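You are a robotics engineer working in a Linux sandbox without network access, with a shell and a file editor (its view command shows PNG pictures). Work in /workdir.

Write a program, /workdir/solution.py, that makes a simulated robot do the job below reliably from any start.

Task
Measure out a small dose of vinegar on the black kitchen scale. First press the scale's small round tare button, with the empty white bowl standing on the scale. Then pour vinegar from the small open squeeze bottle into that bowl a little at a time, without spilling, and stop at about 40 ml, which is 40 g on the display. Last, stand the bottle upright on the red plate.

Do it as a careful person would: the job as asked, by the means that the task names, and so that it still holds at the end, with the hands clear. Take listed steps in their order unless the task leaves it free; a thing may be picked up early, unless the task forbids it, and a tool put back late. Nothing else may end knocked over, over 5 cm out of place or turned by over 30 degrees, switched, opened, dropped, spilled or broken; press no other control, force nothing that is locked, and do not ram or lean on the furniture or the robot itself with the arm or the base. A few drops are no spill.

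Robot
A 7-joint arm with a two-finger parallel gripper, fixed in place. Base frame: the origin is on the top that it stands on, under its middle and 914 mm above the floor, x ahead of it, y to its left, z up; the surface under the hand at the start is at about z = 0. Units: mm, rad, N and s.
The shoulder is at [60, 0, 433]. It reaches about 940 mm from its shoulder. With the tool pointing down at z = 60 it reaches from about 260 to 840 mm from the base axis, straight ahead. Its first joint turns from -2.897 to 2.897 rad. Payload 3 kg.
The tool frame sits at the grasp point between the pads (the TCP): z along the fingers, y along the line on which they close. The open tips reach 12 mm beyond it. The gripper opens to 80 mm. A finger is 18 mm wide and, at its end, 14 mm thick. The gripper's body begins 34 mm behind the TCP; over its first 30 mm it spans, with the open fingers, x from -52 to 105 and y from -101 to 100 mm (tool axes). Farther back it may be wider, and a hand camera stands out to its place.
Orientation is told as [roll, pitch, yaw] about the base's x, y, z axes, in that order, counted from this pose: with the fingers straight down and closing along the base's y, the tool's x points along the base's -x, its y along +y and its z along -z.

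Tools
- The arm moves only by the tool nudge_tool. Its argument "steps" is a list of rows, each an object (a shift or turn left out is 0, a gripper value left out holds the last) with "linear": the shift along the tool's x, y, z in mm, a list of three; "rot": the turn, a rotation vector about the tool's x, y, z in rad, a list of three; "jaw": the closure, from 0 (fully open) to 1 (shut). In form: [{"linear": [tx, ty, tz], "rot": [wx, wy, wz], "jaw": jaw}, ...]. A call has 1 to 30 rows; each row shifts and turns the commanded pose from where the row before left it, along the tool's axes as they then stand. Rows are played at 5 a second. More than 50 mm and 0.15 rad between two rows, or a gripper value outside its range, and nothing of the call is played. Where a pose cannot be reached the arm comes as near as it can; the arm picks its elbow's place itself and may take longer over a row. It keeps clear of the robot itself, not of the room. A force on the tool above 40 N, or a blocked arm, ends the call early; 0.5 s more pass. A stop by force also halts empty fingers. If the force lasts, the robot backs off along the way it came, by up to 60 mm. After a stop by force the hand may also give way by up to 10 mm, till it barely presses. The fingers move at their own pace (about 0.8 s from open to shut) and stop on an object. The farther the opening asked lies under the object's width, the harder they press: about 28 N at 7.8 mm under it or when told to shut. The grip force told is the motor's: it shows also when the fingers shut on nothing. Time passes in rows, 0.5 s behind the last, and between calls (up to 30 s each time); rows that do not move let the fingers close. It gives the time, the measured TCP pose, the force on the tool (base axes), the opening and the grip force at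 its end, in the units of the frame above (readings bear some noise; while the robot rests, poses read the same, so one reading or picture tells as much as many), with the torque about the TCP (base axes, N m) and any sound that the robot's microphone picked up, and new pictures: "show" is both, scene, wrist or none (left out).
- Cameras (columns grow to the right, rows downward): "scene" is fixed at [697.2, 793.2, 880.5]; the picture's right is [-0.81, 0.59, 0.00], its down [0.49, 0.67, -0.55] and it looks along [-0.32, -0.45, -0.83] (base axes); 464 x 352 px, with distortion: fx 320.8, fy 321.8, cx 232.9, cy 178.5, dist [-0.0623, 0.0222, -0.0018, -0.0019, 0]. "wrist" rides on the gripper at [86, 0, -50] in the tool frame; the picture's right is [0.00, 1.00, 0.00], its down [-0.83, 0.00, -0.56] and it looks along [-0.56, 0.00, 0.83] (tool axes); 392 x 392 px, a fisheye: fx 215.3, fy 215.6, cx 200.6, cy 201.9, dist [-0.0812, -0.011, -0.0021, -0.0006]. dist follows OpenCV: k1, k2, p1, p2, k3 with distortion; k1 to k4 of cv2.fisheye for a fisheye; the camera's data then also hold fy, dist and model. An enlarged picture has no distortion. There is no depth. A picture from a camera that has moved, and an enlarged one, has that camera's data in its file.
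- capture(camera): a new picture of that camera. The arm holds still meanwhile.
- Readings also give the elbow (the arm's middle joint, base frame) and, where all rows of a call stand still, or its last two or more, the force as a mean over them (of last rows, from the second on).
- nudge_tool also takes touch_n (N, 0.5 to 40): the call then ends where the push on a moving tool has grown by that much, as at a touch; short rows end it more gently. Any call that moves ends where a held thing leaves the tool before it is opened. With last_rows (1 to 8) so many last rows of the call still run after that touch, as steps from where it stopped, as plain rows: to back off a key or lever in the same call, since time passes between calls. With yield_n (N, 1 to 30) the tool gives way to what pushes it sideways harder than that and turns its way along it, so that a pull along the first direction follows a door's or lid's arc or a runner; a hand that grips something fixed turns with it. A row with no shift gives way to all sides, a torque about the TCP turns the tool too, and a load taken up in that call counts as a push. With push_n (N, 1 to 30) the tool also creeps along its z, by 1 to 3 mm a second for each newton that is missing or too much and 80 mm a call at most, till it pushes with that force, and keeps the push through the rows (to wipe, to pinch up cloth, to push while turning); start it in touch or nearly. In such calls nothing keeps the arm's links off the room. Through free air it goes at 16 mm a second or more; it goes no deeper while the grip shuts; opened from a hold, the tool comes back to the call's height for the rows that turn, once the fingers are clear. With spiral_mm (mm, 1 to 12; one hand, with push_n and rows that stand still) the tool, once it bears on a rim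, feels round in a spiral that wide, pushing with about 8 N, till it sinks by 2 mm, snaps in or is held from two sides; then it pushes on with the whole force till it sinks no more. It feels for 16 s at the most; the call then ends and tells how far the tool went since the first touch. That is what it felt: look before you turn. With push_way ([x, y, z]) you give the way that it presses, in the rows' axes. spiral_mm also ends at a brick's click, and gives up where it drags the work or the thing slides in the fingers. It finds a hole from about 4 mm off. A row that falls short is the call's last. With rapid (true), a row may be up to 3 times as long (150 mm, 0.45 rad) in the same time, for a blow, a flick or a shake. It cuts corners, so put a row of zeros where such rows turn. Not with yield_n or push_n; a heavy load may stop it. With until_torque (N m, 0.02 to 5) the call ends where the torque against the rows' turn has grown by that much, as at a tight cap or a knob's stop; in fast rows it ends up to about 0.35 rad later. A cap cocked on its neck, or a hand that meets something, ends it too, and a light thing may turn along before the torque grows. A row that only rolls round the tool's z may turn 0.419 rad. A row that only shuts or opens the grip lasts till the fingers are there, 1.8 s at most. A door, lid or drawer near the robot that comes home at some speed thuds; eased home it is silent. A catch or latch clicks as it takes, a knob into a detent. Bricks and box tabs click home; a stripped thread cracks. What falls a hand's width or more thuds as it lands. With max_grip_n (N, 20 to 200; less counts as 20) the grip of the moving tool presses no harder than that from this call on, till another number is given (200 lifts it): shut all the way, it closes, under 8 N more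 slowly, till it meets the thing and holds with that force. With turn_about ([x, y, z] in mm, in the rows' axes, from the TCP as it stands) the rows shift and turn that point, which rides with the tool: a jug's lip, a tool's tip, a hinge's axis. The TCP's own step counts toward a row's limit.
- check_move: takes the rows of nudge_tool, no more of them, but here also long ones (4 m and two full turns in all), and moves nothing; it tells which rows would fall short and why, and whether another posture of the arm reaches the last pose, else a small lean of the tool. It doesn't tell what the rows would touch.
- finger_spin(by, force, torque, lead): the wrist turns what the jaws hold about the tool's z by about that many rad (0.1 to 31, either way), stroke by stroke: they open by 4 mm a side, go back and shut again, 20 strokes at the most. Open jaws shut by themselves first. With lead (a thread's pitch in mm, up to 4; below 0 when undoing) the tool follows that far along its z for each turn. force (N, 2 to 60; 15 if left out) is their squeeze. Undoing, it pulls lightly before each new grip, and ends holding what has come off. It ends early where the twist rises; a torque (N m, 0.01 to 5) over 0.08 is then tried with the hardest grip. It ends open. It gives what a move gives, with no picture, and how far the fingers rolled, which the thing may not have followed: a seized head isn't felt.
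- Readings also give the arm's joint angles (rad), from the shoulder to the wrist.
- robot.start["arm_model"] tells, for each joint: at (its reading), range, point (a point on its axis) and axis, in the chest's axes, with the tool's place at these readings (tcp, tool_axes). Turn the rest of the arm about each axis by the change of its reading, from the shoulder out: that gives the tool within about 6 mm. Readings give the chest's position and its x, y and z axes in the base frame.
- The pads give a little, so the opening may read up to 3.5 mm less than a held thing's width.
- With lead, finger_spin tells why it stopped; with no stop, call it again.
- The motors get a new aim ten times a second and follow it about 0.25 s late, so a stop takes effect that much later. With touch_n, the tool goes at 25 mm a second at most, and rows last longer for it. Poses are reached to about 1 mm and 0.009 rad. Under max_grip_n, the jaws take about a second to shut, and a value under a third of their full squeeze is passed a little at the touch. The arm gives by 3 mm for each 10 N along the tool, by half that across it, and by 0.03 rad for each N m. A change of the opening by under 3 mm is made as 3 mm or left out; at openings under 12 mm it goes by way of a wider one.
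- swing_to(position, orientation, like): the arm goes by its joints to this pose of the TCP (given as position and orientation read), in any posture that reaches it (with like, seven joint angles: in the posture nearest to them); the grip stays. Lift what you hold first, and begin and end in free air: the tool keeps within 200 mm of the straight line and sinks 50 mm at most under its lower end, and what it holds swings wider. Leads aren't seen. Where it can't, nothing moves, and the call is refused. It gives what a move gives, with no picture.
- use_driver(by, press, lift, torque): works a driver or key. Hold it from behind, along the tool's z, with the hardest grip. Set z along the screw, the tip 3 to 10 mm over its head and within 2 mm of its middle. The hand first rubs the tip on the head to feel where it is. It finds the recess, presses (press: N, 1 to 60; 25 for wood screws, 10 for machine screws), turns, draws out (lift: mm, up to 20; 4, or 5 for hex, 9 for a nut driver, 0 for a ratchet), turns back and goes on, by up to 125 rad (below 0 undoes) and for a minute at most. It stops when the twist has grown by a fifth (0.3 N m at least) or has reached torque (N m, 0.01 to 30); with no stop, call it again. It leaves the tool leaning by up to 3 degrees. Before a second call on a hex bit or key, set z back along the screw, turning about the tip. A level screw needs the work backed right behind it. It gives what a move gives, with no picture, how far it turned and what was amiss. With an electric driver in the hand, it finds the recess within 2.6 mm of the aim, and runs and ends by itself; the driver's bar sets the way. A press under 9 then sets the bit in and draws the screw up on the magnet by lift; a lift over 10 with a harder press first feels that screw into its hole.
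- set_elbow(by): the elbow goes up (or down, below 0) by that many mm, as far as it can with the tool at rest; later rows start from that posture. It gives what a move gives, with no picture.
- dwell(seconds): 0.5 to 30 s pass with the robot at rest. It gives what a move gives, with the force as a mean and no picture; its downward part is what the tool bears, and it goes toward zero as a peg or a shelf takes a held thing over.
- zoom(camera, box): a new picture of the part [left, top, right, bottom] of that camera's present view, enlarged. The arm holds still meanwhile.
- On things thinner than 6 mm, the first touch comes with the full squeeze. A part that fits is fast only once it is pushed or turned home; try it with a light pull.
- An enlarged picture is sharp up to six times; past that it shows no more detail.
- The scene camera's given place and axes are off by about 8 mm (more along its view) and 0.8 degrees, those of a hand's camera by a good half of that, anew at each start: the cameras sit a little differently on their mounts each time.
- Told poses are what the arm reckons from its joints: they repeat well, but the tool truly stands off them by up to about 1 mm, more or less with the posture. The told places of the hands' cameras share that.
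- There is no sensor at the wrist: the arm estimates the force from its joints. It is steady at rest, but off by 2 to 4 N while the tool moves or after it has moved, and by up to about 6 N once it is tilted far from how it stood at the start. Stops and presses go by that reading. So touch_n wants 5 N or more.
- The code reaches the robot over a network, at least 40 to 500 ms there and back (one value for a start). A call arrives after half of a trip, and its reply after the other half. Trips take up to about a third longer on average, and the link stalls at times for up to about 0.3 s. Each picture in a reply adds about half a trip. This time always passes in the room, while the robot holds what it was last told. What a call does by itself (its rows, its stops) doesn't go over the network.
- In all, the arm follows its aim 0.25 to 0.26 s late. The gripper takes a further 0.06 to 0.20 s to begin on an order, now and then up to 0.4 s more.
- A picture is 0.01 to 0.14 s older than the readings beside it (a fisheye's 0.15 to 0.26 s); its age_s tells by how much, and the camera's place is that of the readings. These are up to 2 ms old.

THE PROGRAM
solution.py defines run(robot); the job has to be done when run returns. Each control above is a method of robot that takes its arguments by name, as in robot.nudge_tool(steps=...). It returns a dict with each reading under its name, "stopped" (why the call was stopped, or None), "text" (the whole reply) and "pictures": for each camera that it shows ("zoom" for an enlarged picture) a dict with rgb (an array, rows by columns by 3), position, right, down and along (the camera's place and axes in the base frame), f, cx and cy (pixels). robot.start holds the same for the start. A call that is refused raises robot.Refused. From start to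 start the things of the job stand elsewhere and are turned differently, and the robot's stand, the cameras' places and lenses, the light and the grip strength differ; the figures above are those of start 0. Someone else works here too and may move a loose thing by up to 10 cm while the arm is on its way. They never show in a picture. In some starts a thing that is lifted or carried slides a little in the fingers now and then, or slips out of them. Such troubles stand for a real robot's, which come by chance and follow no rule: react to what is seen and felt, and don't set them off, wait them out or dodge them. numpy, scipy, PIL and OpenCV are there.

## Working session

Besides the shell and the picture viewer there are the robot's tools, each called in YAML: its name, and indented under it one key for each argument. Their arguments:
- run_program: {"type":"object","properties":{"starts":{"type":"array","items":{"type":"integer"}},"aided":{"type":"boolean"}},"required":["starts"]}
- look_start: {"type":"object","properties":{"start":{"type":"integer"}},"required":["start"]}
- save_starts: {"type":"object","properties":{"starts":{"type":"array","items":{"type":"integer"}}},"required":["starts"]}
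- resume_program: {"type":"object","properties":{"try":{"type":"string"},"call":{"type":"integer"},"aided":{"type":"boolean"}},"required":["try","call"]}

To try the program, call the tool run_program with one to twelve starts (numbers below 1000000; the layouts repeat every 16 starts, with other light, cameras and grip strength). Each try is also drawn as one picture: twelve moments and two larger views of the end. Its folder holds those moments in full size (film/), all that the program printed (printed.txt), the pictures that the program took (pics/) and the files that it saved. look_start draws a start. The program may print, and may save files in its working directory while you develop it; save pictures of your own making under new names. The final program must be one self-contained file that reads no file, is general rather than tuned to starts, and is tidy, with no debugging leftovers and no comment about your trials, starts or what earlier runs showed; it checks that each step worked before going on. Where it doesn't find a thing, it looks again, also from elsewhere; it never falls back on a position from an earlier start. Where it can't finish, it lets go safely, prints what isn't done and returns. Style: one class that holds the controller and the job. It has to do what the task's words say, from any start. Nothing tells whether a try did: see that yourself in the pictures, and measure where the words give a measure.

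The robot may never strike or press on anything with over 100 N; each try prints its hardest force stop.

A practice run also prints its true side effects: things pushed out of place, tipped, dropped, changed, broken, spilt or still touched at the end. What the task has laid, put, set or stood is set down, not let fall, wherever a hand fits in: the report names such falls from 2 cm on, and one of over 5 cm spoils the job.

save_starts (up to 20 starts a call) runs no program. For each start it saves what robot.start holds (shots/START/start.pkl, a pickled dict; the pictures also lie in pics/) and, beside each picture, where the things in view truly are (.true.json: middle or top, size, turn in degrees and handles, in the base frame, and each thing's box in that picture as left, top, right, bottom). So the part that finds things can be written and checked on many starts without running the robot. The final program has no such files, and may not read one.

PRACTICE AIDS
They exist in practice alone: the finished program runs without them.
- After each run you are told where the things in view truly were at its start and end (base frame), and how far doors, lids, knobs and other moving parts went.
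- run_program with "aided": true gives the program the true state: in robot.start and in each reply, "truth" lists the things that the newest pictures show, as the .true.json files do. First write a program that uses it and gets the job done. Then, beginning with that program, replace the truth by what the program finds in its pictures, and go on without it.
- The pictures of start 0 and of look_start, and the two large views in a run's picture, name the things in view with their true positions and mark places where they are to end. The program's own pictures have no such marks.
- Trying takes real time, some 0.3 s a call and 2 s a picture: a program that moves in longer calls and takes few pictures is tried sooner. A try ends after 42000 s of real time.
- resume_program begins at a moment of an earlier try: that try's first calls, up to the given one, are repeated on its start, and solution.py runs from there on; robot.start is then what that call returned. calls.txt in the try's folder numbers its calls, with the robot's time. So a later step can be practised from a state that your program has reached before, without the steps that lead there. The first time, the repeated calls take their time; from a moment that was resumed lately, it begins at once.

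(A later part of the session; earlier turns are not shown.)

View /workdir/view/wrist_all.png

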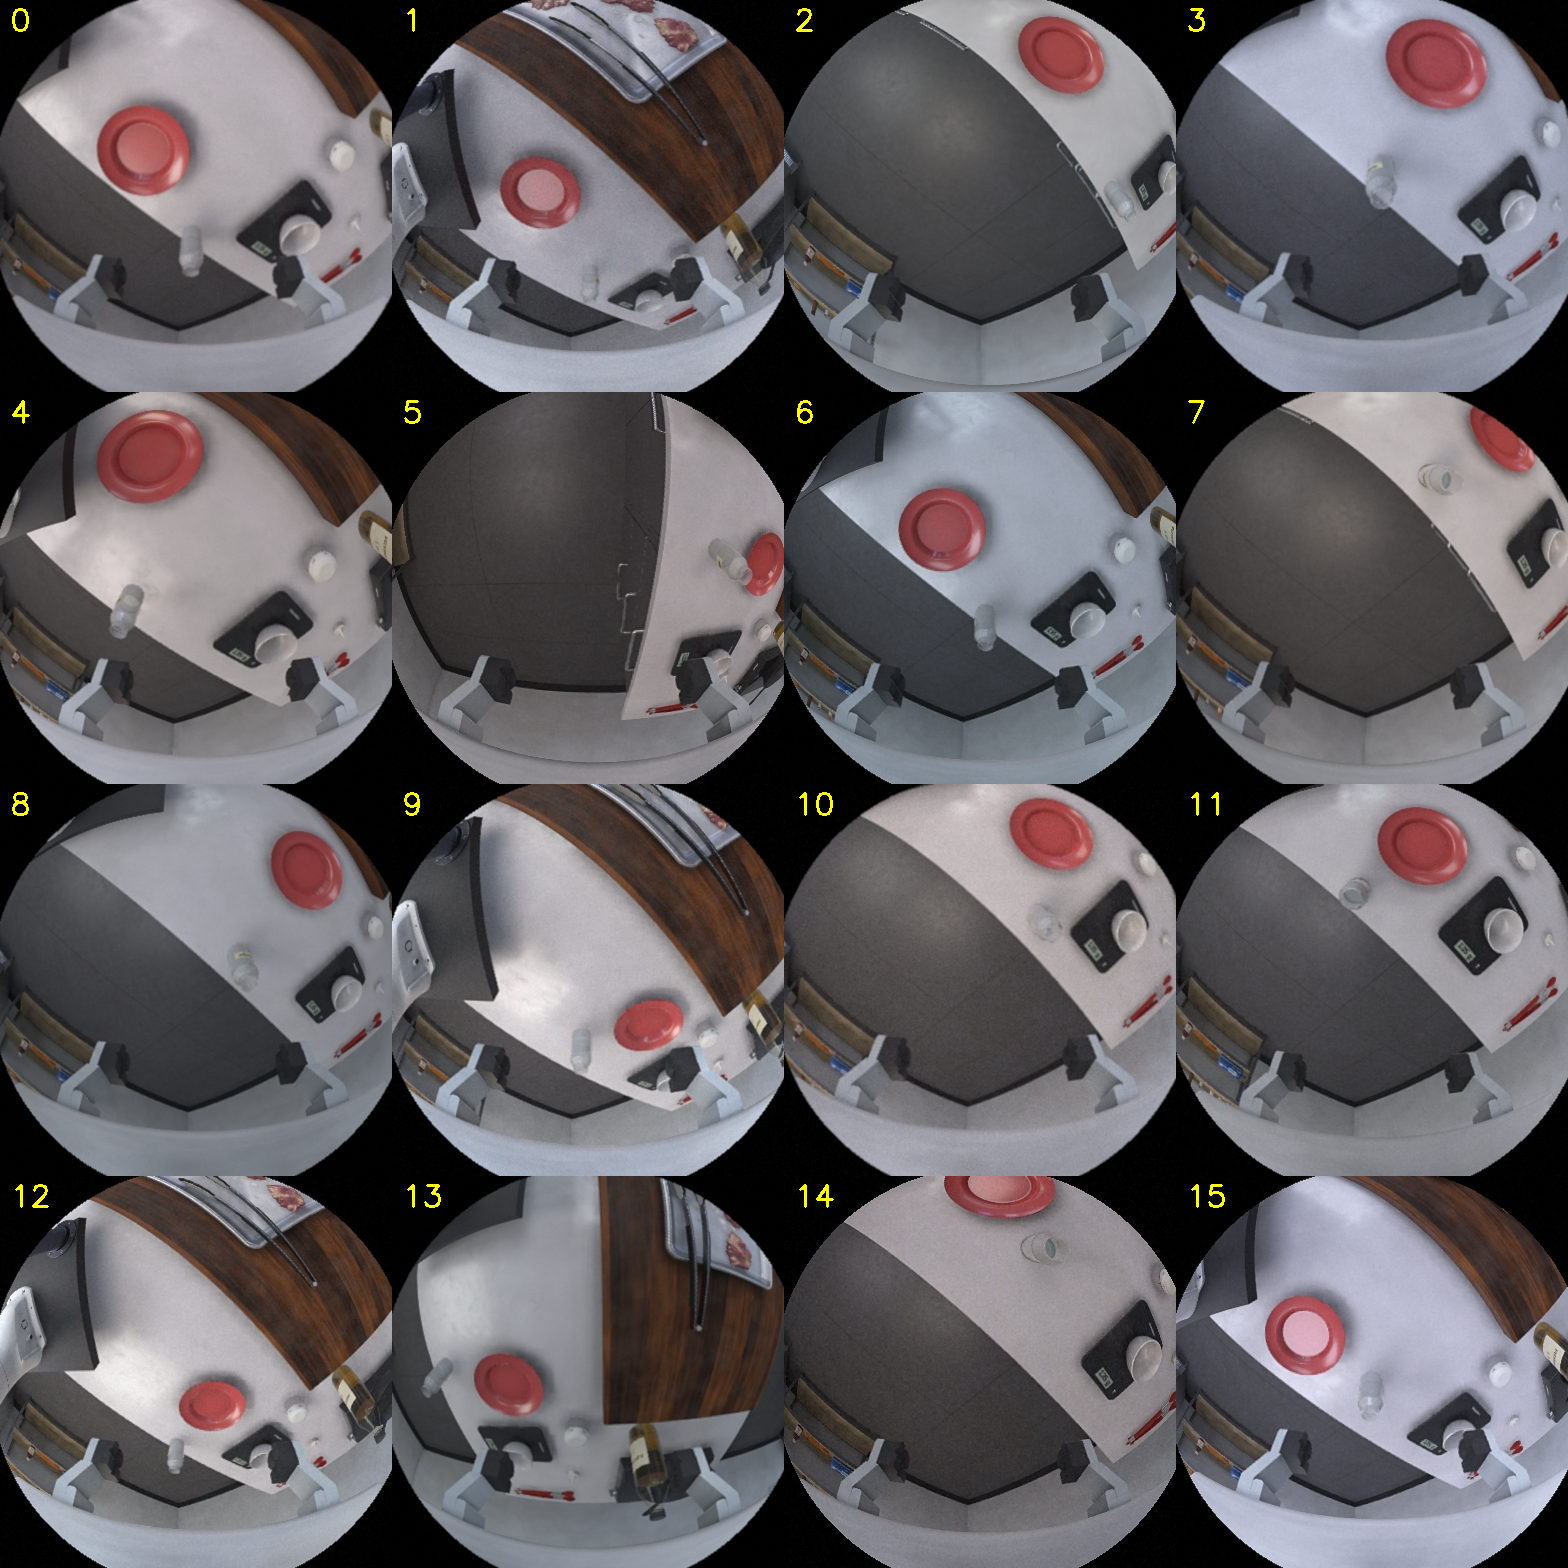

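```bash
cd /workdir && cat > solution.py <<'EOF'
import numpy as np, pickle, os
from scipy.spatial.transform import Rotation as Rot
R0=np.diag([-1.,1,-1])
class J:
    def __init__(s,robot):
        s.r=robot; s.last=robot.start; s.jaw=0.; s.log=[]
    def pose(s):
        return np.array(s.last['position'],float), Rot.from_euler('xyz',s.last['orientation']).as_matrix()@R0
    def rows(s,p1,R1,step=40,turn=.12):
        p,R=s.pose()
        w=Rot.from_matrix(R.T@R1).as_rotvec()
        n=max(1,int(np.ceil(max(np.linalg.norm(p1-p)/step,np.linalg.norm(w)/turn))))
        out=[];Rk=R
        for k in range(n):
            out.append(dict(linear=(Rk.T@(p1-p)/n).tolist(),rot=(w/n).tolist(),jaw=s.jaw))
            Rk=Rk@Rot.from_rotvec(w/n).as_matrix()
        return out
    def go(s,p1,R1,**k):
        rows=s.rows(np.array(p1,float),R1)
        for i in range(0,len(rows),30):
            s.last=s.r.nudge_tool(steps=rows[i:i+30],**k)
        p,R=s.pose()
        print('go',np.round(p1),'err',np.round(p-p1,1),np.round(Rot.from_matrix(R.T@R1).magnitude(),3),s.last['stopped'],s.last['joint angles'],s.last['clock'])
    def keep(s,name,rep):
        s.log.append((name,rep)); return rep
def tool(az,pitch):
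    return Rot.from_euler('yz',[-np.radians(pitch),az]).as_matrix()@R0
def proj(pic,P):
    d=np.array(P)-pic['position']; v=np.array([d@pic['right'],d@pic['down'],d@pic['along']])
    if pic.get('model')=='fisheye':
        r=np.hypot(v[0],v[1]); t=np.arctan2(r,v[2]); k=pic['dist']
        td=t*(1+k[0]*t**2+k[1]*t**4+k[2]*t**6+k[3]*t**8)
        return np.array([pic['cx']+pic['f']*td*v[0]/r,pic['cy']+pic['fy']*td*v[1]/r])
    return np.array([pic['cx']+pic['f']*v[0]/v[2],pic['cy']+pic['f']*v[1]/v[2]])
def run(robot):
    j=J(robot); print(os.getcwd(), os.listdir('.'), os.path.exists('/workdir/shots'))
    T={t['name']:t for t in robot.start['truth']} if isinstance(robot.start['truth'],list) else robot.start['truth']
    print(T.keys())
    b=np.array(T['vinegar squeeze bottle']['centre']); bowl=np.array(T['small white bowl']['centre']); pl=np.array(T['red side plate']['centre'])
    def z(name,cam,P,h):
        pic=j.keep(name+'_full',robot.capture(camera=cam))['pictures'][cam]
        u=proj(pic,P)
        H,W=pic['rgb'].shape[:2]
        u=np.clip(u,[h,h],[W-h,H-h])
        r=j.keep(name,robot.zoom(camera=cam,box=[int(u[0]-h),int(u[1]-h),int(u[0]+h),int(u[1]+h)]))
        q=r['pictures']['zoom']
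        print(name,{a:(c.shape if a=='rgb' else c) for a,c in q.items()},r.get('clock'),r['text'][:300])
    z('b_scene','scene',b,35)
    z('hand_scene','scene',np.array(robot.start['position'])+[0,0,60],90)
    az=np.arctan2(bowl[1],bowl[0]-60); d=np.array([np.cos(az),np.sin(az),0])
    j.go(bowl-60*d+[40,-40,170],tool(az,0))
    z('scale','wrist',bowl+[30,-30,-20],110)
    z('disp','wrist',bowl+[75,-65,-28],40)
    az=np.arctan2(b[1],b[0]-60); d=np.array([np.cos(az),np.sin(az),0])
    j.go(b-60*d+[0,0,200],tool(az,40))
    j.go(b-70*d+[0,0,50],tool(az,40))
    z('b_wrist','wrist',b,100)
    z('hand2','scene',j.pose()[0]+[0,0,20],90)
    print(robot.check_move(steps=[dict(linear=[0,0,-100])]))
    print(robot.check_move(steps=[dict(linear=[-600,0,500])]))
    j.go(b-60*d+[0,0,200],tool(az,40))
    pickle.dump(j.log,open('log.pkl','wb'))
EOF
```

```text
(no output)
```

run_program:
  starts: [6]
  aided: true

```text
start 6: the program ran to its end; ended at 12 s after 18 calls; force stops 0; side effects: none; picture: runs/002_start6/film.png
truly, at the start (base frame, mm): kitchen scale tare button middle [631.0, 628.0, 19.0], slid to -0.0 (shut 0.0, open 2.0); vinegar squeeze bottle middle [529.0, 399.0, 58.0], turned 18.0 degrees; small white bowl middle [517.0, 655.0, 46.0], turned 45.0 degrees; red side plate middle [312.0, 309.0, 14.0], turned -26.0 degrees
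truly, at the end (base frame, mm): kitchen scale tare button middle [631.0, 628.0, 19.0], slid to -0.0 (shut 0.0, open 2.0); vinegar squeeze bottle middle [529.0, 399.0, 58.0], turned 18.0 degrees; small white bowl middle [517.0, 655.0, 46.0], turned 45.0 degrees; red side plate middle [312.0, 309.0, 14.0], turned -26.0 degrees; kitchen scale middle [530.0, 643.0, 9.0], turned 49.0 degrees; dial middle [325.0, 721.0, 48.0], turned to 0.0 degrees (shut 0.0, open 355.0)
truly, parts that move: kitchen scale tare button slides from 0 (shut) to 2 (open) mm: -0 at the start, -0 to -0 on the way, -0 at the end; dial turns from 0 (shut) to 355 (open) degrees: 0 at the start, 0 to 0 on the way, 0 at the end; pan unit top drawer slides from 0 (shut) to 460 (open) mm: 0 at the start, 0 to 0 on the way, 0 at the end
31.0, 628.0, 21.0]], 'moves': 'slides', 'axis': [0.0, 0.0, -1.0], 'now': -0.0, 'shut_open': [0.0, 2.0]}, {'name': 'vinegar squeeze bottle', 'centre': [529.0, 399.0, 58.0], 'size': [50.0, 50.0, 116.0], 'yaw': 18.0, 'tilt': 0, 'foot_top_z': [0.0, 117.0]}, {'name': 'small white bowl', 'centre': [517.0, 655.0, 46.0], 'size': [102.0, 99.0, 57.0], 'yaw': 45.0, 'tilt': 0, 'foot_top_z': [18.0, 75.0]}, {'name': 'red side plate', 'centre': [312.0, 309.0, 14.0], 'size': [180.0, 180.0, 29.0], 'yaw': -26.0, 'tilt': 0, 'foot_top_z': [0.0, 29.0]}, {'name': 'kitchen scale', 'centre': [530.0, 643.0, 9.0], 'size': [170.0, 220.0, 18.0], 'yaw': 49.0, 'tilt': 0, 'foot_top_z': [0.0, 18.0]}, {'name': 'dial', 'centre': [325.0, 721.0, 48.0], 'moves': 'turns', 'axis': [0.0, 0.0, -1.0], 'pivot': [325.0, 721.0, 39.0], 'now': 0.0, 'shut_open': [0.0, 355.0]}, {'name': 'kitchen timer', 'centre': [325.0, 721.0, 17.0], 'size': [62.0, 62.0, 34.0], 'yaw': 35.0, 'tilt': 0, 'foot_top_z': [0.0, 35.0]}], 'pictures':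 {}}
{'stopped': None, 'text': 'would fall short: row 1 (row 1: the arm is stretched; short by 427.0 mm and 0.0 rad; no clear posture reaches the last pose from here)', 'would fall short': 'row 1 (row 1: the arm is stretched; short by 427.0 mm and 0.0 rad; no clear posture reaches the last pose from here)', 'truth': [{'name': 'kitchen scale tare button', 'centre': [631.0, 628.0, 19.0], 'handles': [[631.0, 628.0, 21.0]], 'moves': 'slides', 'axis': [0.0, 0.0, -1.0], 'now': -0.0, 'shut_open': [0.0, 2.0]}, {'name': 'vinegar squeeze bottle', 'centre': [529.0, 399.0, 58.0], 'size': [50.0, 50.0, 116.0], 'yaw': 18.0, 'tilt': 0, 'foot_top_z': [0.0, 117.0]}, {'name': 'small white bowl', 'centre': [517.0, 655.0, 46.0], 'size': [102.0, 99.0, 57.0], 'yaw': 45.0, 'tilt': 0, 'foot_top_z': [18.0, 75.0]}, {'name': 'red side plate', 'centre': [312.0, 309.0, 14.0], 'size': [180.0, 180.0, 29.0], 'yaw': -26.0, 'tilt': 0, 'foot_top_z': [0.0, 29.0]}, {'name': 'kitchen scale', 'centre': [530.0, 643.0, 9.0], 'size': [170.0, 220.0, 18.0], 'yaw': 49.0, 'tilt': 0, 'foot_top_z': [0.0, 18.0]}, {'name': 'dial', 'centre': [325.0, 721.0, 48.0], 'moves': 'turns', 'axis': [0.0, 0.0, -1.0], 'pivot': [325.0, 721.0, 39.0], 'now': 0.0, 'shut_open': [0.0, 355.0]}, {'name': 'kitchen timer', 'centre': [325.0, 721.0, 17.0], 'size': [62.0, 62.0, 34.0], 'yaw': 35.0, 'tilt': 0, 'foot_top_z': [0.0, 35.0]}], 'pictures': {}}
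go [483. 360. 258.] err [-0.3  0.8  0.2] 0.004 None [0.696, 0.307, 0.014, 2.566, 0.01, -0.426, -0.012] 12.4
```

```bash
cd /workdir && ls -R runs/002_start6 | head -70; cut -c1-700 runs/002_start6/printed.txt; cat runs/002_start6/calls.txt | cut -c1-200
```

```text
runs/002_start6:
calls.txt
film
film.png
log.pkl
pics
printed.txt
solution.py

runs/002_start6/film:
00_0s.png
01_0s.png
02_0s.png
03_0s.png
04_1s.png
05_1s.png
06_8s.png
07_8s.png
08_11s.png
09_11s.png
10_12s.png
11_12s.png

runs/002_start6/pics:
000_scene.json
000_scene.png
000_wrist.json
000_wrist.png
001_scene.json
001_scene.png
002_zoom.json
002_zoom.png
003_scene.json
003_scene.png
004_zoom.json
004_zoom.png
006_wrist.json
006_wrist.png
007_zoom.json
007_zoom.png
008_wrist.json
008_wrist.png
009_zoom.json
009_zoom.png
013_wrist.json
013_wrist.png
014_zoom.json
014_zoom.png
015_scene.json
015_scene.png
016_zoom.json
016_zoom.png
/workdir/runs/002_start6 ['.link', 'solution.py', 'printed.txt', 'pics'] True
dict_keys(['kitchen scale tare button', 'vinegar squeeze bottle', 'small white bowl', 'red side plate'])
b_scene {'position': array([1080.8,  249.4,  659.2]), 'right': array([0.2625, 0.9649, 0.    ]), 'down': array([ 0.5495, -0.1495, -0.822 ]), 'along': array([-0.7932,  0.2157, -0.5695]), 'f': 2167.8, 'cx': 236.1, 'cy': -273.6, 'age_s': 0.079, 'rgb': (354, 464, 3)} None 5.02 times; it has an f, cx and cy of its own
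hand_scene {'position': array([1080.8,  249.4,  659.2]), 'right': array([0.2625, 0.9649, 0.    ]), 'down': array([ 0.5495, -0.1495, -0.822 ]), 'along': array([-0.7932,  0.2157, -0.5695]), 'f': 842.7, 'cx': 310.5, 'cy': 351.3, 'age_s': 0.071, 'rgb': (354, 464, 3)} None 1.95 times; it has an f, cx and cy of its own
go [523. 566. 216.] err [-0.1  0.4  1.1] 0.004 None [0.841, 0.817, 0.059, 1.4, -0.054, 0.925, -0.044] 4.2
scale {'position': array([472.5, 496.1, 267.9]), 'right': array([-8.187e-01,  5.743e-01, -6.000e-04]), 'down': array([0.4745, 0.677 , 0.5626]), 'along': array([ 0.3235,  0.4603, -0.8267]), 'f': 278.0, 'cx': 172.5, 'cy': 222.6, 'age_s': 0.161, 'rgb': (392, 392, 3)} None 1.29 times; it has an f, cx and cy of its own
disp {'position': array([472.5, 496.1, 267.9]), 'right': array([-8.186e-01,  5.743e-01, -6.000e-04]), 'down': array([0.4745, 0.6769, 0.5627]), 'along': array([ 0.3235,  0.4604, -0.8266]), 'f': 978.2, 'cx': 357.1, 'cy': 275.4, 'age_s': 0.176, 'rgb': (392, 392, 3)} None 4.54 times; it has an f, cx and cy of its own
go [483. 360. 258.] err [ 1.3 -0.  -0.8] 0.004 None [0.759, 0.312, -0.072, 2.562, -0.065, -0.429, 0.059] 8.1
go [476. 354. 108.] err [ 4.9  3.6 88.3] 0.004 None [0.695, 0.501, 0.009, 2.522, 0.003, -0.578, -0.009] 10.0
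b_wrist {'position': array([405.2, 293.9, 180.2]), 'right': array([-0.6505,  0.7595, -0.0014]), 'down': array([0.2079, 0.1798, 0.9615]), 'along': array([ 0.7304,  0.6253, -0.2748]), 'f': 219.4, 'cx': 197.7, 'cy': 359.7, 'age_s': 0.174, 'rgb': (392, 392, 3)} None 1.02 times; it has an f, cx and cy of its own
hand2 {'position': array([1080.8,  249.4,  659.2]), 'right': array([0.2625, 0.9649, 0.    ]), 'down': array([ 0.5495, -0.1495, -0.822 ]), 'along': array([-0.7932,  0.2157, -0.5695]), 'f': 847.0, 'cx': 292.9, 'cy': 158.0, 'age_s': 0.083, 'rgb': (354, 464, 3)} None 1.96 times; it has an f, cx and cy of its own
{'stopped': None, 'text': 'every row is in reach', 'every row is in reach': '', 'truth': [{'name': 'kitchen scale tare button', 'centre': [631.0, 628.0, 19.0], 'handles': [[631.0, 628.0, 21.0]], 'moves': 'slides', 'axis': [0.0, 0.0, -1.0], 'now': -0.0, 'shut_open': [0.0, 2.0]}, {'name': 'vinegar squeeze bottle', 'centre': [529.0, 399.0, 58.0], 'size': [50.0, 50.0, 116.0], 'yaw': 18.0, 'tilt': 0, 'foot_top_z': [0.0, 117.0]}, {'name': 'small white bowl', 'centre': [517.0, 655.0, 46.0], 'size': [102.0, 99.0, 57.0], 'yaw': 45.0, 'tilt': 0, 'foot_top_z': [18.0, 75.0]}, {'name': 'red side plate', 'centre': [312.0, 309.0, 14.0], 'size': [180.0, 180.0, 29.0], 'yaw': -26.0, 'tilt': 0, 'foot_top_z': [
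{'stopped': None, 'text': 'would fall short: row 1 (row 1: the arm is stretched; short by 427.0 mm and 0.0 rad; no clear posture reaches the last pose from here)', 'would fall short': 'row 1 (row 1: the arm is stretched; short by 427.0 mm and 0.0 rad; no clear posture reaches the last pose from here)', 'truth': [{'name': 'kitchen scale tare button', 'centre': [631.0, 628.0, 19.0], 'handles': [[631.0, 628.0, 21.0]], 'moves': 'slides', 'axis': [0.0, 0.0, -1.0], 'now': -0.0, 'shut_open': [0.0, 2.0]}, {'name': 'vinegar squeeze bottle', 'centre': [529.0, 399.0, 58.0], 'size': [50.0, 50.0, 116.0], 'yaw': 18.0, 'tilt': 0, 'foot_top_z': [0.0, 117.0]}, {'name': 'small white bowl', 'centre': [517.0, 6
go [483. 360. 258.] err [-0.3  0.8  0.2] 0.004 None [0.696, 0.307, 0.014, 2.566, 0.01, -0.426, -0.012] 12.4
1 0.1 s capture
2 0.3 s zoom
3 0.6 s capture
4 0.8 s zoom
5 4.2 s nudge_tool
6 4.4 s capture
7 4.6 s zoom
8 4.8 s capture
9 5.2 s zoom
10 8.1 s nudge_tool
11 10.0 s nudge_tool
12 10.2 s capture
13 10.4 s zoom
14 10.7 s capture
15 10.9 s zoom
16 11.1 s check_move
17 11.3 s check_move
18 12.4 s nudge_tool
```

```bash
cd /workdir && cat > mont.py <<'EOF'
import sys,cv2,numpy as np
def mont(ims,cols,out,size=None,labels=None):
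    ims=[cv2.imread(i) if isinstance(i,str) else i for i in ims]
    ims=[cv2.cvtColor(i,cv2.COLOR_GRAY2BGR) if i.ndim==2 else i for i in ims]
    if size: ims=[cv2.resize(i,None,fx=size/max(i.shape[:2]),fy=size/max(i.shape[:2]),interpolation=cv2.INTER_CUBIC if size>max(i.shape[:2]) else cv2.INTER_AREA) for i in ims]
    H=max(i.shape[0] for i in ims);W=max(i.shape[1] for i in ims)
    rows=(len(ims)+cols-1)//cols
    M=np.zeros((rows*H,cols*W,3),np.uint8)
    for k,i in enumerate(ims):
        y,x=k//cols*H,k%cols*W
        M[y:y+i.shape[0],x:x+i.shape[1]]=i
        if labels: cv2.putText(M,str(labels[k]),(x+3,y+14),0,.5,(0,255,255),1)
    cv2.imwrite(out,M)
if __name__=='__main__':
    mont(sys.argv[4:],int(sys.argv[1]),sys.argv[3],int(sys.argv[2]),[a.split('/')[-1][:-4] for a in sys.argv[4:]])
EOF
python3 mont.py 3 520 view/a.png runs/002_start6/pics/*zoom.png
```

```text
(no output)
```

View /workdir/view/a.png

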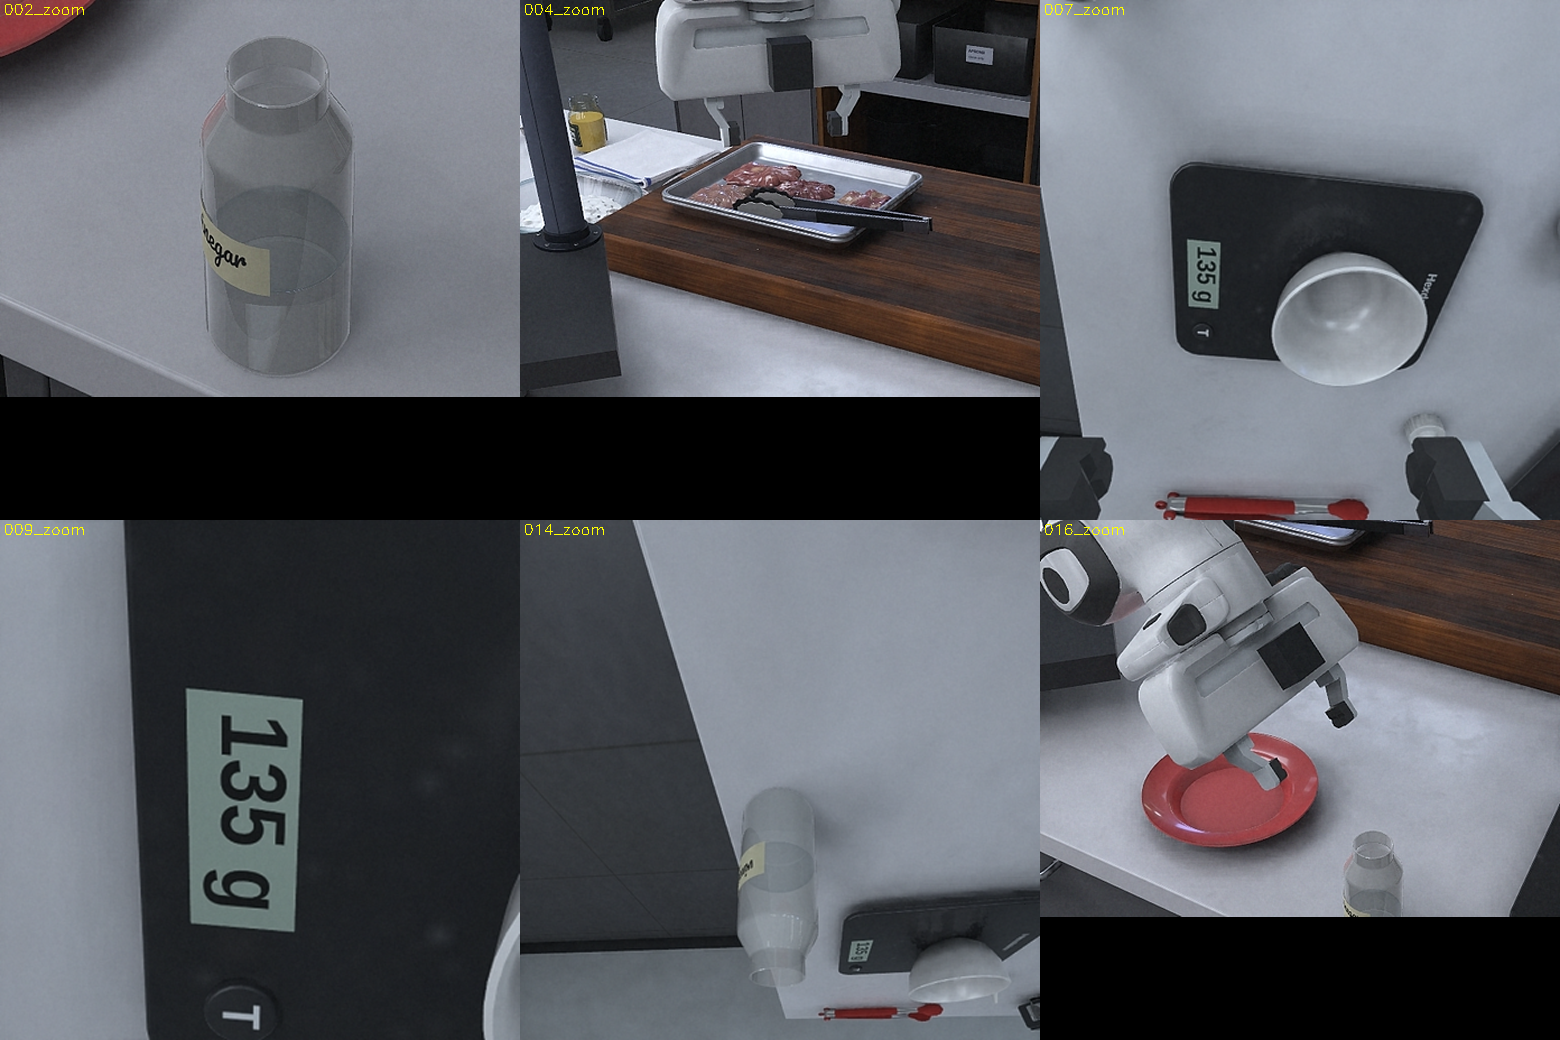

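```bash
cd /workdir && cat > lib.py <<'EOF'
import numpy as np, cv2, pickle, json
from scipy.spatial.transform import Rotation as Rot
R0=np.diag([-1.,1,-1])
def proj(pic,P):
    d=np.asarray(P,float)-pic['position']
    x,y,z=d@np.array(pic['right']),d@np.array(pic['down']),d@np.array(pic['along'])
    m=pic.get('model'); fy=pic.get('fy',pic['f'])
    if m=='fisheye':
        r=np.hypot(x,y)+1e-9; t=np.arctan2(r,z); k=pic['dist']
        td=t*(1+k[0]*t**2+k[1]*t**4+k[2]*t**6+k[3]*t**8)
        a,b=td*x/r,td*y/r
    else:
        a,b=x/z,y/z
        if m=='radial':
            k1,k2,p1,p2,k3=pic['dist']; r2=a*a+b*b; s=1+k1*r2+k2*r2**2+k3*r2**3
            a,b=a*s+2*p1*a*b+p2*(r2+2*a*a),b*s+p1*(r2+2*b*b)+2*p2*a*b
    return np.stack([pic['cx']+pic['f']*a,pic['cy']+fy*b],-1)
def ortho(pic,o,ex,ey,w,h,res):
    xs=(np.arange(int(w/res))+.5)*res-w/2; ys=(np.arange(int(h/res))+.5)*res-h/2
    P=np.array(o)+xs[None,:,None]*np.array(ex)+ys[:,None,None]*np.array(ey)
    u=proj(pic,P).astype(np.float32)
    return cv2.remap(pic['rgb'],u[...,0],u[...,1],cv2.INTER_CUBIC)
EOF
python3 -c "
from lib import *
from mont import mont
L=dict(pickle.load(open('runs/002_start6/log.pkl','rb')))
ims=[]
for n in ['b_scene','b_wrist']:
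    p=L[n]['pictures']['zoom']; b=np.array([529,399,58.]); d=b-p['position']; d[2]=0; d/=np.linalg.norm(d)
    im=ortho(p,b,[d[1],-d[0],0],[0,0,-1],100,160,.2)[:,:,::-1].copy()
    im=np.clip((im.astype(float)-60)*2,0,255).astype(np.uint8)
    for z in range(-20,140,10):
        y=int((138-z)/.2); cv2.line(im,(0,y),(60,y),(0,255,0),1); cv2.putText(im,str(z),(0,y),0,.4,(0,255,0))
    for x in range(-40,50,10):
        u=int((50+x)/.2); cv2.line(im,(u,0),(u,30),(0,255,0),1)
    ims.append(im)
p=L['scale']['pictures']['zoom']; a=np.radians(49); ex=np.array([np.cos(a),np.sin(a),0]); ey=np.array([-ex[1],ex[0],0])
im=ortho(p,[530,643,18],ex,-ey,240,300,.375)[:,:,::-1].copy()
for x in range(-100,101,10):
    cv2.line(im,(int((120+x)/.375),0),(int((120+x)/.375),20 if x%50 else 40),(0,255,0),1)
for y in range(-150,151,10):
    cv2.line(im,(0,int((150+y)/.375)),(20 if y%50 else 40,int((150+y)/.375)),(0,255,0),1)
ims.append(im)
cv2.imwrite('view/a.png',np.hstack([i[:800] for i in ims]))
"
```

```text
(no output)
```

View /workdir/view/a.png

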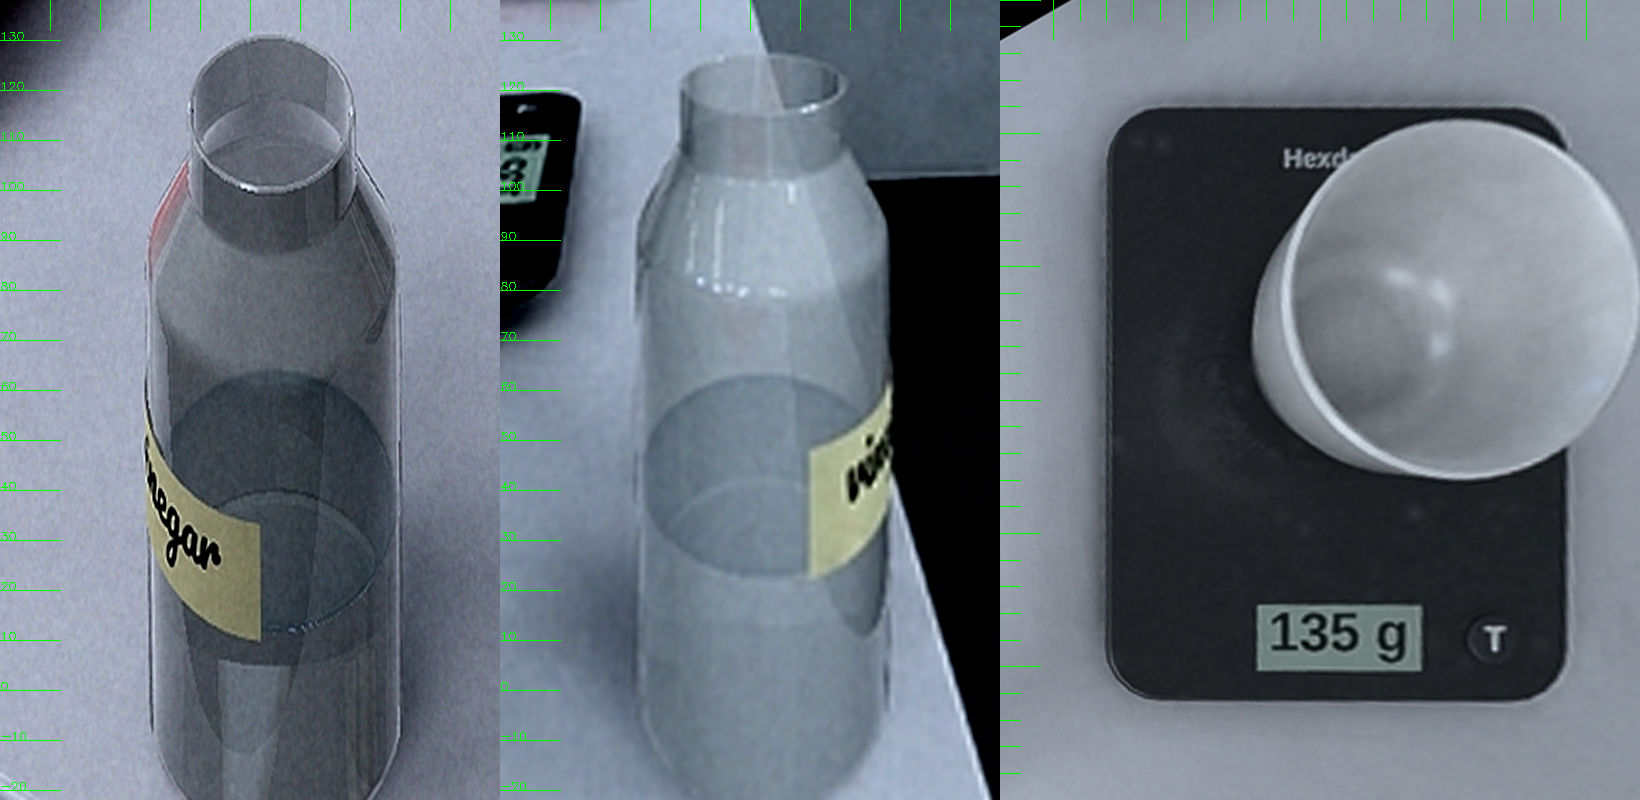

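```bash
cd /workdir && cat > kin.py <<'EOF'
from lib import *
M=pickle.load(open('/workdir/shots/0/start.pkl','rb'))['arm_model']
AT=np.array(M['at']);RNG=np.array(M['range']);PT=np.array(M['point'])+[0,0,433];AX=np.array(M['axis']);AX/=np.linalg.norm(AX,axis=1)[:,None]
TCP=np.array(M['tcp'])+[0,0,433];TR=Rot.from_matrix(np.array(M['tool_axes']).T).as_matrix()
def rod(a,t):
    K=np.array([[0,-a[2],a[1]],[a[2],0,-a[0]],[-a[1],a[0],0]]); return np.eye(3)+np.sin(t)*K+(1-np.cos(t))*K@K
def fk(q):
    R=np.eye(3);t=np.zeros(3);P=[];A=[]
    for i in range(7):
        P.append(R@PT[i]+t);A.append(R@AX[i])
        r=rod(AX[i],q[i]-AT[i]); t=R@(PT[i]-r@PT[i])+t; R=R@r
    return R@TCP+t,R@TR,np.array(P),np.array(A)
def ik(p,R,q,it=60):
    q=np.array(q,float)
    for k in range(it):
        c,Rc,P,A=fk(q)
        e=np.r_[(p-c)/300,Rot.from_matrix(R@Rc.T).as_rotvec()]
        J=np.vstack([np.cross(A,c-P).T/300,A.T])
        Ji=J.T@np.linalg.inv(J@J.T+1e-3*np.eye(6))
        g=np.clip(RNG[:,0]+.4-q,0,None)-np.clip(q-RNG[:,1]+.4,0,None); g[2]-=.1*q[2]
        dq=Ji@e+(np.eye(7)-Ji@J)@g*(.5 if k<it-15 else 0)
        dq*=min(1,.2/(abs(dq).max()+1e-9))
        q=np.clip(q+dq,RNG[:,0],RNG[:,1])
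    c,Rc,P,A=fk(q)
    return q,np.linalg.norm(p-c)+300*Rot.from_matrix(R@Rc.T).magnitude()
def tool(az,pitch,roll=0):
    return Rot.from_euler('yz',[-pitch,az],degrees=True).as_matrix()@R0@Rot.from_euler('z',roll,degrees=True).as_matrix()
def margin(q): return np.minimum(q-RNG[:,0],RNG[:,1]-q).min()
EOF
cat > t1.py <<'EOF'
from kin import *
np.set_printoptions(precision=2,suppress=True,linewidth=160)
print('grasp reach: rows r, cols gamma')
for beta in (45,50):
  for r in (300,330,390,460,530,640,720,780):
    out=[]
    for g in (0,30,45,60,75,90,105,120):
        q=[0,.3,0,2.2,0,.6,0]
        for s in (0,.3,.6,1): q,e=ik(np.array([60+r,0,250-170*s]),tool(g*s,beta*s),q,30)
        out.append(f'{margin(q):5.2f}' if e<1 else '  -  ')
    print(beta,r,*out)
print('pour')
B=np.array([60+799,0,0.])
for beta in (45,50):
 for phi in (45,60,75,90):
  for psi in (20,30,40,50):
    q=[0,.8,0,1.4,0,.6,0];out=[]
    d=np.array([np.cos(np.radians(phi)),np.sin(np.radians(phi)),0])
    for th in (0,30,55,70,85,95):
        Rb=Rot.from_rotvec(np.cross([0,0,1],d)*np.radians(th)).as_matrix()
        t=np.radians(max(th,50))
        lip=B-12*d+[0,0,75+10+38/np.tan(t)+8.5/np.sin(t)]
        if th<50: lip=lip+[0,0,(50-th)*1.8]
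        p=lip-Rb@(16.5*d+[0,0,38])
        q,e=ik(p,Rb@tool(phi-psi,beta),q)
        out.append(f'{q[3]:5.2f}/{margin(q):4.2f}' if e<1 else '    -     ')
    print(beta,phi,psi,*out)
EOF
python3 t1.py
```

```text
grasp reach: rows r, cols gamma
45 300   -     -    0.03  0.14  0.20  0.29  0.37  0.46
45 330   -     -    0.05  0.20  0.27  0.36  0.45  0.44
45 390   -     -    0.46  0.51  0.56  0.62  0.69  0.72
45 460   -     -    0.17  0.49  0.62  0.75  0.87  0.97
45 530   -     -    0.28  0.54  0.60  0.71  0.78  0.78
45 640   -    0.20  0.48  0.48  0.54  0.58  0.56  0.51
45 720  0.09  0.38  0.42  0.44  0.46  0.43  0.29   -  
45 780  0.26  0.39  0.38  0.38  0.33   -     -     -  
50 300   -     -     -    0.16  0.23  0.32  0.42  0.52
50 330   -     -    0.11  0.22  0.30  0.39  0.50  0.51
50 390   -     -    0.45  0.51  0.58  0.65  0.70  0.70
50 460   -     -    0.18  0.50  0.64  0.79  0.91  0.93
50 530   -     -    0.28  0.43  0.51  0.64  0.72  0.73
50 640   -    0.14  0.38  0.38  0.46  0.52  0.51  0.44
50 720   -    0.33  0.33  0.38  0.41  0.38  0.12   -  
50 780  0.15  0.30  0.31  0.34  0.30   -     -     -  
pour
45 45 20  1.64/0.53  1.48/0.77  1.13/0.60  0.61/0.32     -          -     
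45 45 30  1.66/0.41  1.52/0.77  1.20/0.62  0.81/0.42     -          -     
45 45 40  1.66/0.34  1.53/0.74  1.22/0.61  0.89/0.44     -          -     
45 45 50  1.67/0.33  1.53/0.69  1.22/0.58  0.90/0.43     -          -     
45 60 20  1.53/0.63  1.41/0.74  1.17/0.60  0.89/0.46     -          -     
45 60 30  1.59/0.62  1.48/0.75  1.26/0.63  1.03/0.52  0.52/0.22     -     
45 60 40  1.62/0.48  1.52/0.74  1.31/0.63  1.11/0.54  0.79/0.35     -     
45 60 50  1.63/0.38  1.54/0.69  1.33/0.60  1.14/0.54  0.88/0.38  0.45/0.11
45 75 20  1.34/0.63  1.30/0.69  1.17/0.59  1.02/0.51  0.76/0.36     -     
45 75 30  1.44/0.63  1.40/0.71  1.28/0.61  1.15/0.55  0.96/0.45  0.77/0.33
45 75 40  1.52/0.62  1.47/0.72  1.35/0.61  1.22/0.57  1.07/0.49  0.93/0.40
45 75 50  1.57/0.56  1.50/0.63  1.39/0.56  1.27/0.54  1.12/0.50  1.01/0.43
45 90 20  1.04/0.54  1.14/0.61  1.14/0.56  1.09/0.53  0.99/0.47  0.89/0.40
45 90 30  1.22/0.60  1.28/0.66  1.26/0.59  1.21/0.55  1.12/0.51  1.04/0.47
45 90 40  1.35/0.62  1.37/0.68  1.34/0.58  1.29/0.52  1.20/0.50  1.12/0.49
45 90 50  1.44/0.62  1.43/0.67  1.39/0.52  1.35/0.41  1.24/0.44  1.17/0.49
50 45 20  1.65/0.45  1.53/0.77  1.24/0.65  0.91/0.48     -          -     
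50 45 30  1.66/0.30  1.57/0.73  1.30/0.66  1.01/0.52     -          -     
50 45 40  1.67/0.22  1.58/0.68  1.33/0.64  1.06/0.53     -          -     
50 45 50  1.67/0.21  1.58/0.65  1.33/0.59  1.08/0.51  0.59/0.23     -     
50 60 20  1.55/0.54  1.45/0.74  1.25/0.64  1.03/0.53  0.46/0.20     -     
50 60 30  1.61/0.54  1.52/0.75  1.33/0.66  1.15/0.57  0.85/0.41     -     
50 60 40  1.62/0.39  1.56/0.63  1.38/0.64  1.21/0.59  0.98/0.46  0.71/0.30
50 60 50  1.63/0.27  1.57/0.56  1.41/0.58  1.25/0.57  1.04/0.47  0.85/0.35
50 75 20  1.35/0.59  1.33/0.69  1.23/0.61  1.11/0.55  0.91/0.44  0.67/0.30
50 75 30  1.47/0.55  1.43/0.71  1.33/0.63  1.23/0.58  1.07/0.51  0.93/0.42
50 75 40  1.55/0.52  1.49/0.67  1.40/0.62  1.30/0.58  1.16/0.53  1.05/0.47
50 75 50  1.58/0.49  1.53/0.53  1.44/0.55  1.35/0.51  1.21/0.52  1.12/0.49
50 90 20  1.04/0.52  1.14/0.61  1.17/0.58  1.14/0.55  1.06/0.50  0.98/0.45
50 90 30  1.23/0.57  1.29/0.66  1.29/0.60  1.26/0.56  1.18/0.53  1.11/0.50
50 90 40  1.37/0.57  1.38/0.67  1.37/0.59  1.35/0.50  1.28/0.46  1.19/0.50
50 90 50  1.47/0.53  1.45/0.60  1.41/0.54  1.39/0.39  1.32/0.36  1.22/0.48
```

```bash
cd /workdir && cat > proto.py <<'EOF'
import sys; sys.path.insert(0,'/workdir')
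from lib import *
from kin import tool
Z=np.array([0,0,1.])
def dirv(a): return np.array([np.cos(np.radians(a)),np.sin(np.radians(a)),0])
def azi(p): return np.degrees(np.arctan2(p[1],p[0]-60))
class J:
    def __init__(s,robot):
        s.r=robot; s.last=robot.start; s.jaw=0.; s.log=[]; s.T={}
        s.note(robot.start)
    def note(s,rep):
        for t in rep.get('truth',[]): s.T[t['name']]=t
    def pose(s):
        return np.array(s.last['position'],float), Rot.from_euler('xyz',s.last['orientation']).as_matrix()@R0
    def rows(s,p1,R1,step=40,turn=.12):
        p,R=s.pose()
        w=Rot.from_matrix(R.T@R1).as_rotvec()
        n=max(1,int(np.ceil(max(np.linalg.norm(p1-p)/step,np.linalg.norm(w)/turn))))
        out=[];Rk=R
        for k in range(n):
            out.append(dict(linear=(Rk.T@(p1-p)/n).tolist(),rot=(w/n).tolist(),jaw=s.jaw))
            Rk=Rk@Rot.from_rotvec(w/n).as_matrix()
        return out
    def go(s,p1,R1,step=40,turn=.12,quiet=False,**k):
        rows=s.rows(np.array(p1,float),R1,step,turn)
        for i in range(0,len(rows),30):
            s.last=s.r.nudge_tool(steps=rows[i:i+30],**k); s.note(s.last)
            if s.last['stopped']: break
        p,R=s.pose()
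        if not quiet: print('go',np.round(p1),'err',np.round(p-p1,1),np.round(Rot.from_matrix(R.T@R1).magnitude(),3),s.last['stopped'],s.last['joint angles'],s.last['clock'],s.last['contact_force'],s.last['finger_gap'])
    def grip(s,jaw,**k):
        s.jaw=jaw; s.last=s.r.nudge_tool(steps=[dict(jaw=jaw)]*4,**k); print('grip',s.last['text'].replace('\n','; '))
    def keep(s,name,rep):
        s.note(rep); s.log.append((name,rep,s.pose())); return rep
    def cap(s,name,cam='wrist'):
        return s.keep(name,s.r.capture(camera=cam))['pictures'][cam]
    def zoom(s,name,cam,P,h,pic=None):
        pic=pic or s.cap(name+'_full',cam)
        u=proj(pic,P); H,W=pic['rgb'].shape[:2]; u=np.clip(u,[h,h],[W-h,H-h])
        return s.keep(name,s.r.zoom(camera=cam,box=[int(u[0]-h),int(u[1]-h),int(u[0]+h),int(u[1]+h)]))['pictures']['zoom']
    def save(s): pickle.dump(s.log,open('log.pkl','wb'))
EOF
cat > solution.py <<'EOF'
import sys; sys.path.insert(0,'/workdir')
from proto import *
def run(robot):
    j=J(robot); T=j.T
    try: job(j,T,robot)
    finally: j.save()
def job(j,T,robot):
    b=np.array(T['vinegar squeeze bottle']['centre'])*[1,1,0]; bowl=np.array(T['small white bowl']['centre'])*[1,1,0]; pl=np.array(T['red side plate']['centre'])*[1,1,0]
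    btn=np.array(T['kitchen scale tare button']['centre'])*[1,1,0]+21*Z
    yaw=T['small white bowl']['yaw']+4; disp=btn-55*dirv(yaw)-2*dirv(yaw+90)-3*Z
    R=tool(azi(btn),33); tip=np.array([9,47,12.])
    j.go(btn-R@tip+120*Z-60*dirv(azi(btn)),R)
    j.zoom('d0','wrist',disp,35)
    j.go(btn-R@tip+12*Z,R)
    j.zoom('pre','scene',btn,50); j.cap('pre_w')
    j.go(btn-R@tip-6*Z,R,step=1,touch_n=8)
    print(j.last['text'])
    j.zoom('press','scene',btn,50); print(T['kitchen scale tare button'])
    j.go(btn-R@tip+12*Z,R)
    j.go(btn-R@tip+120*Z-60*dirv(azi(btn)),R)
    j.zoom('d1','wrist',disp,35)
    beta=48; zg=78
    R=tool(azi(b)+65,beta); g=b+zg*Z-4*R[:,2]
    j.go(g-80*R[:,2]+80*Z,R); j.cap('g0')
    j.go(g-80*R[:,2],R); j.cap('g1')
    j.go(g-10*R[:,2],R,step=15); j.go(g,R,step=3); j.cap('g2'); j.zoom('g2s','scene',g,50); print(T['vinegar squeeze bottle'])
    j.grip(1,max_grip_n=30); j.cap('g3'); print(T['vinegar squeeze bottle'])
    p,Rg=j.pose(); 
    j.go(g+100*Z,R,step=15); j.cap('lift'); print(T['vinegar squeeze bottle'])
    phi=azi(bowl)+75; d=dirv(phi)
    off=g-b
    def pour(th):
        Rb=Rot.from_rotvec(np.cross(Z,d)*np.radians(th)).as_matrix()
        t=np.radians(max(th,50))
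        lip=bowl-12*d+Z*(75+10+38/np.tan(t)+8.5/np.sin(t))
        if th<50: lip=lip+Z*(50-th)*1.8
        Rt=Rb@tool(phi-32,beta)
        return lip-Rb@(16.5*d+Z*(116.5-zg))-4*Rt[:,2],Rt
    j.go(*pour(0),step=25,turn=.08); j.cap('p0')
    for th in (15,30,45): j.go(*pour(th),step=15,turn=.06)
    for th in list(range(50,68,3))+list(range(68,89)):
        j.go(*pour(th),step=5,turn=.02,quiet=True)
        p,Rt=j.pose(); ax=Rt@Rg.T@Z
        pic=j.cap(f'w{th}'); j.zoom(f'z{th}','wrist',disp,35,pic)
        j.last=robot.dwell(seconds=1.5); j.zoom(f'y{th}','wrist',disp,35,pic)
        print(th,round(np.degrees(np.arccos(ax[2])),2),np.round(p-pour(th)[0],1),j.last['clock'],j.last['contact_force'],j.last['finger_gap'],j.last.get('sound'))
        if th%5==0: j.zoom(f's{th}','scene',bowl+90*Z,60); print(T['vinegar squeeze bottle'],T['small white bowl'])
    for th in (75,60,45,30,15,0): j.go(*pour(th),step=15,turn=.06)
    j.zoom('end','wrist',disp,35)
    R=tool(azi(pl)+75,beta); g=pl+(zg+8)*Z-4*R[:,2]
    j.go(g+100*Z,R,step=25,turn=.08); j.cap('pl0')
    j.go(g+8*Z,R,step=15); j.cap('pl1')
    j.go(g-8*Z,R,step=1.5,touch_n=6); print(j.last['text'])
    j.zoom('pls','scene',g,50)
    j.grip(0)
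    j.go(j.pose()[0]-90*R[:,2],R,step=15); j.cap('pl2')
    j.go(j.pose()[0]+100*Z,R)
EOF
```

```text
(no output)
```

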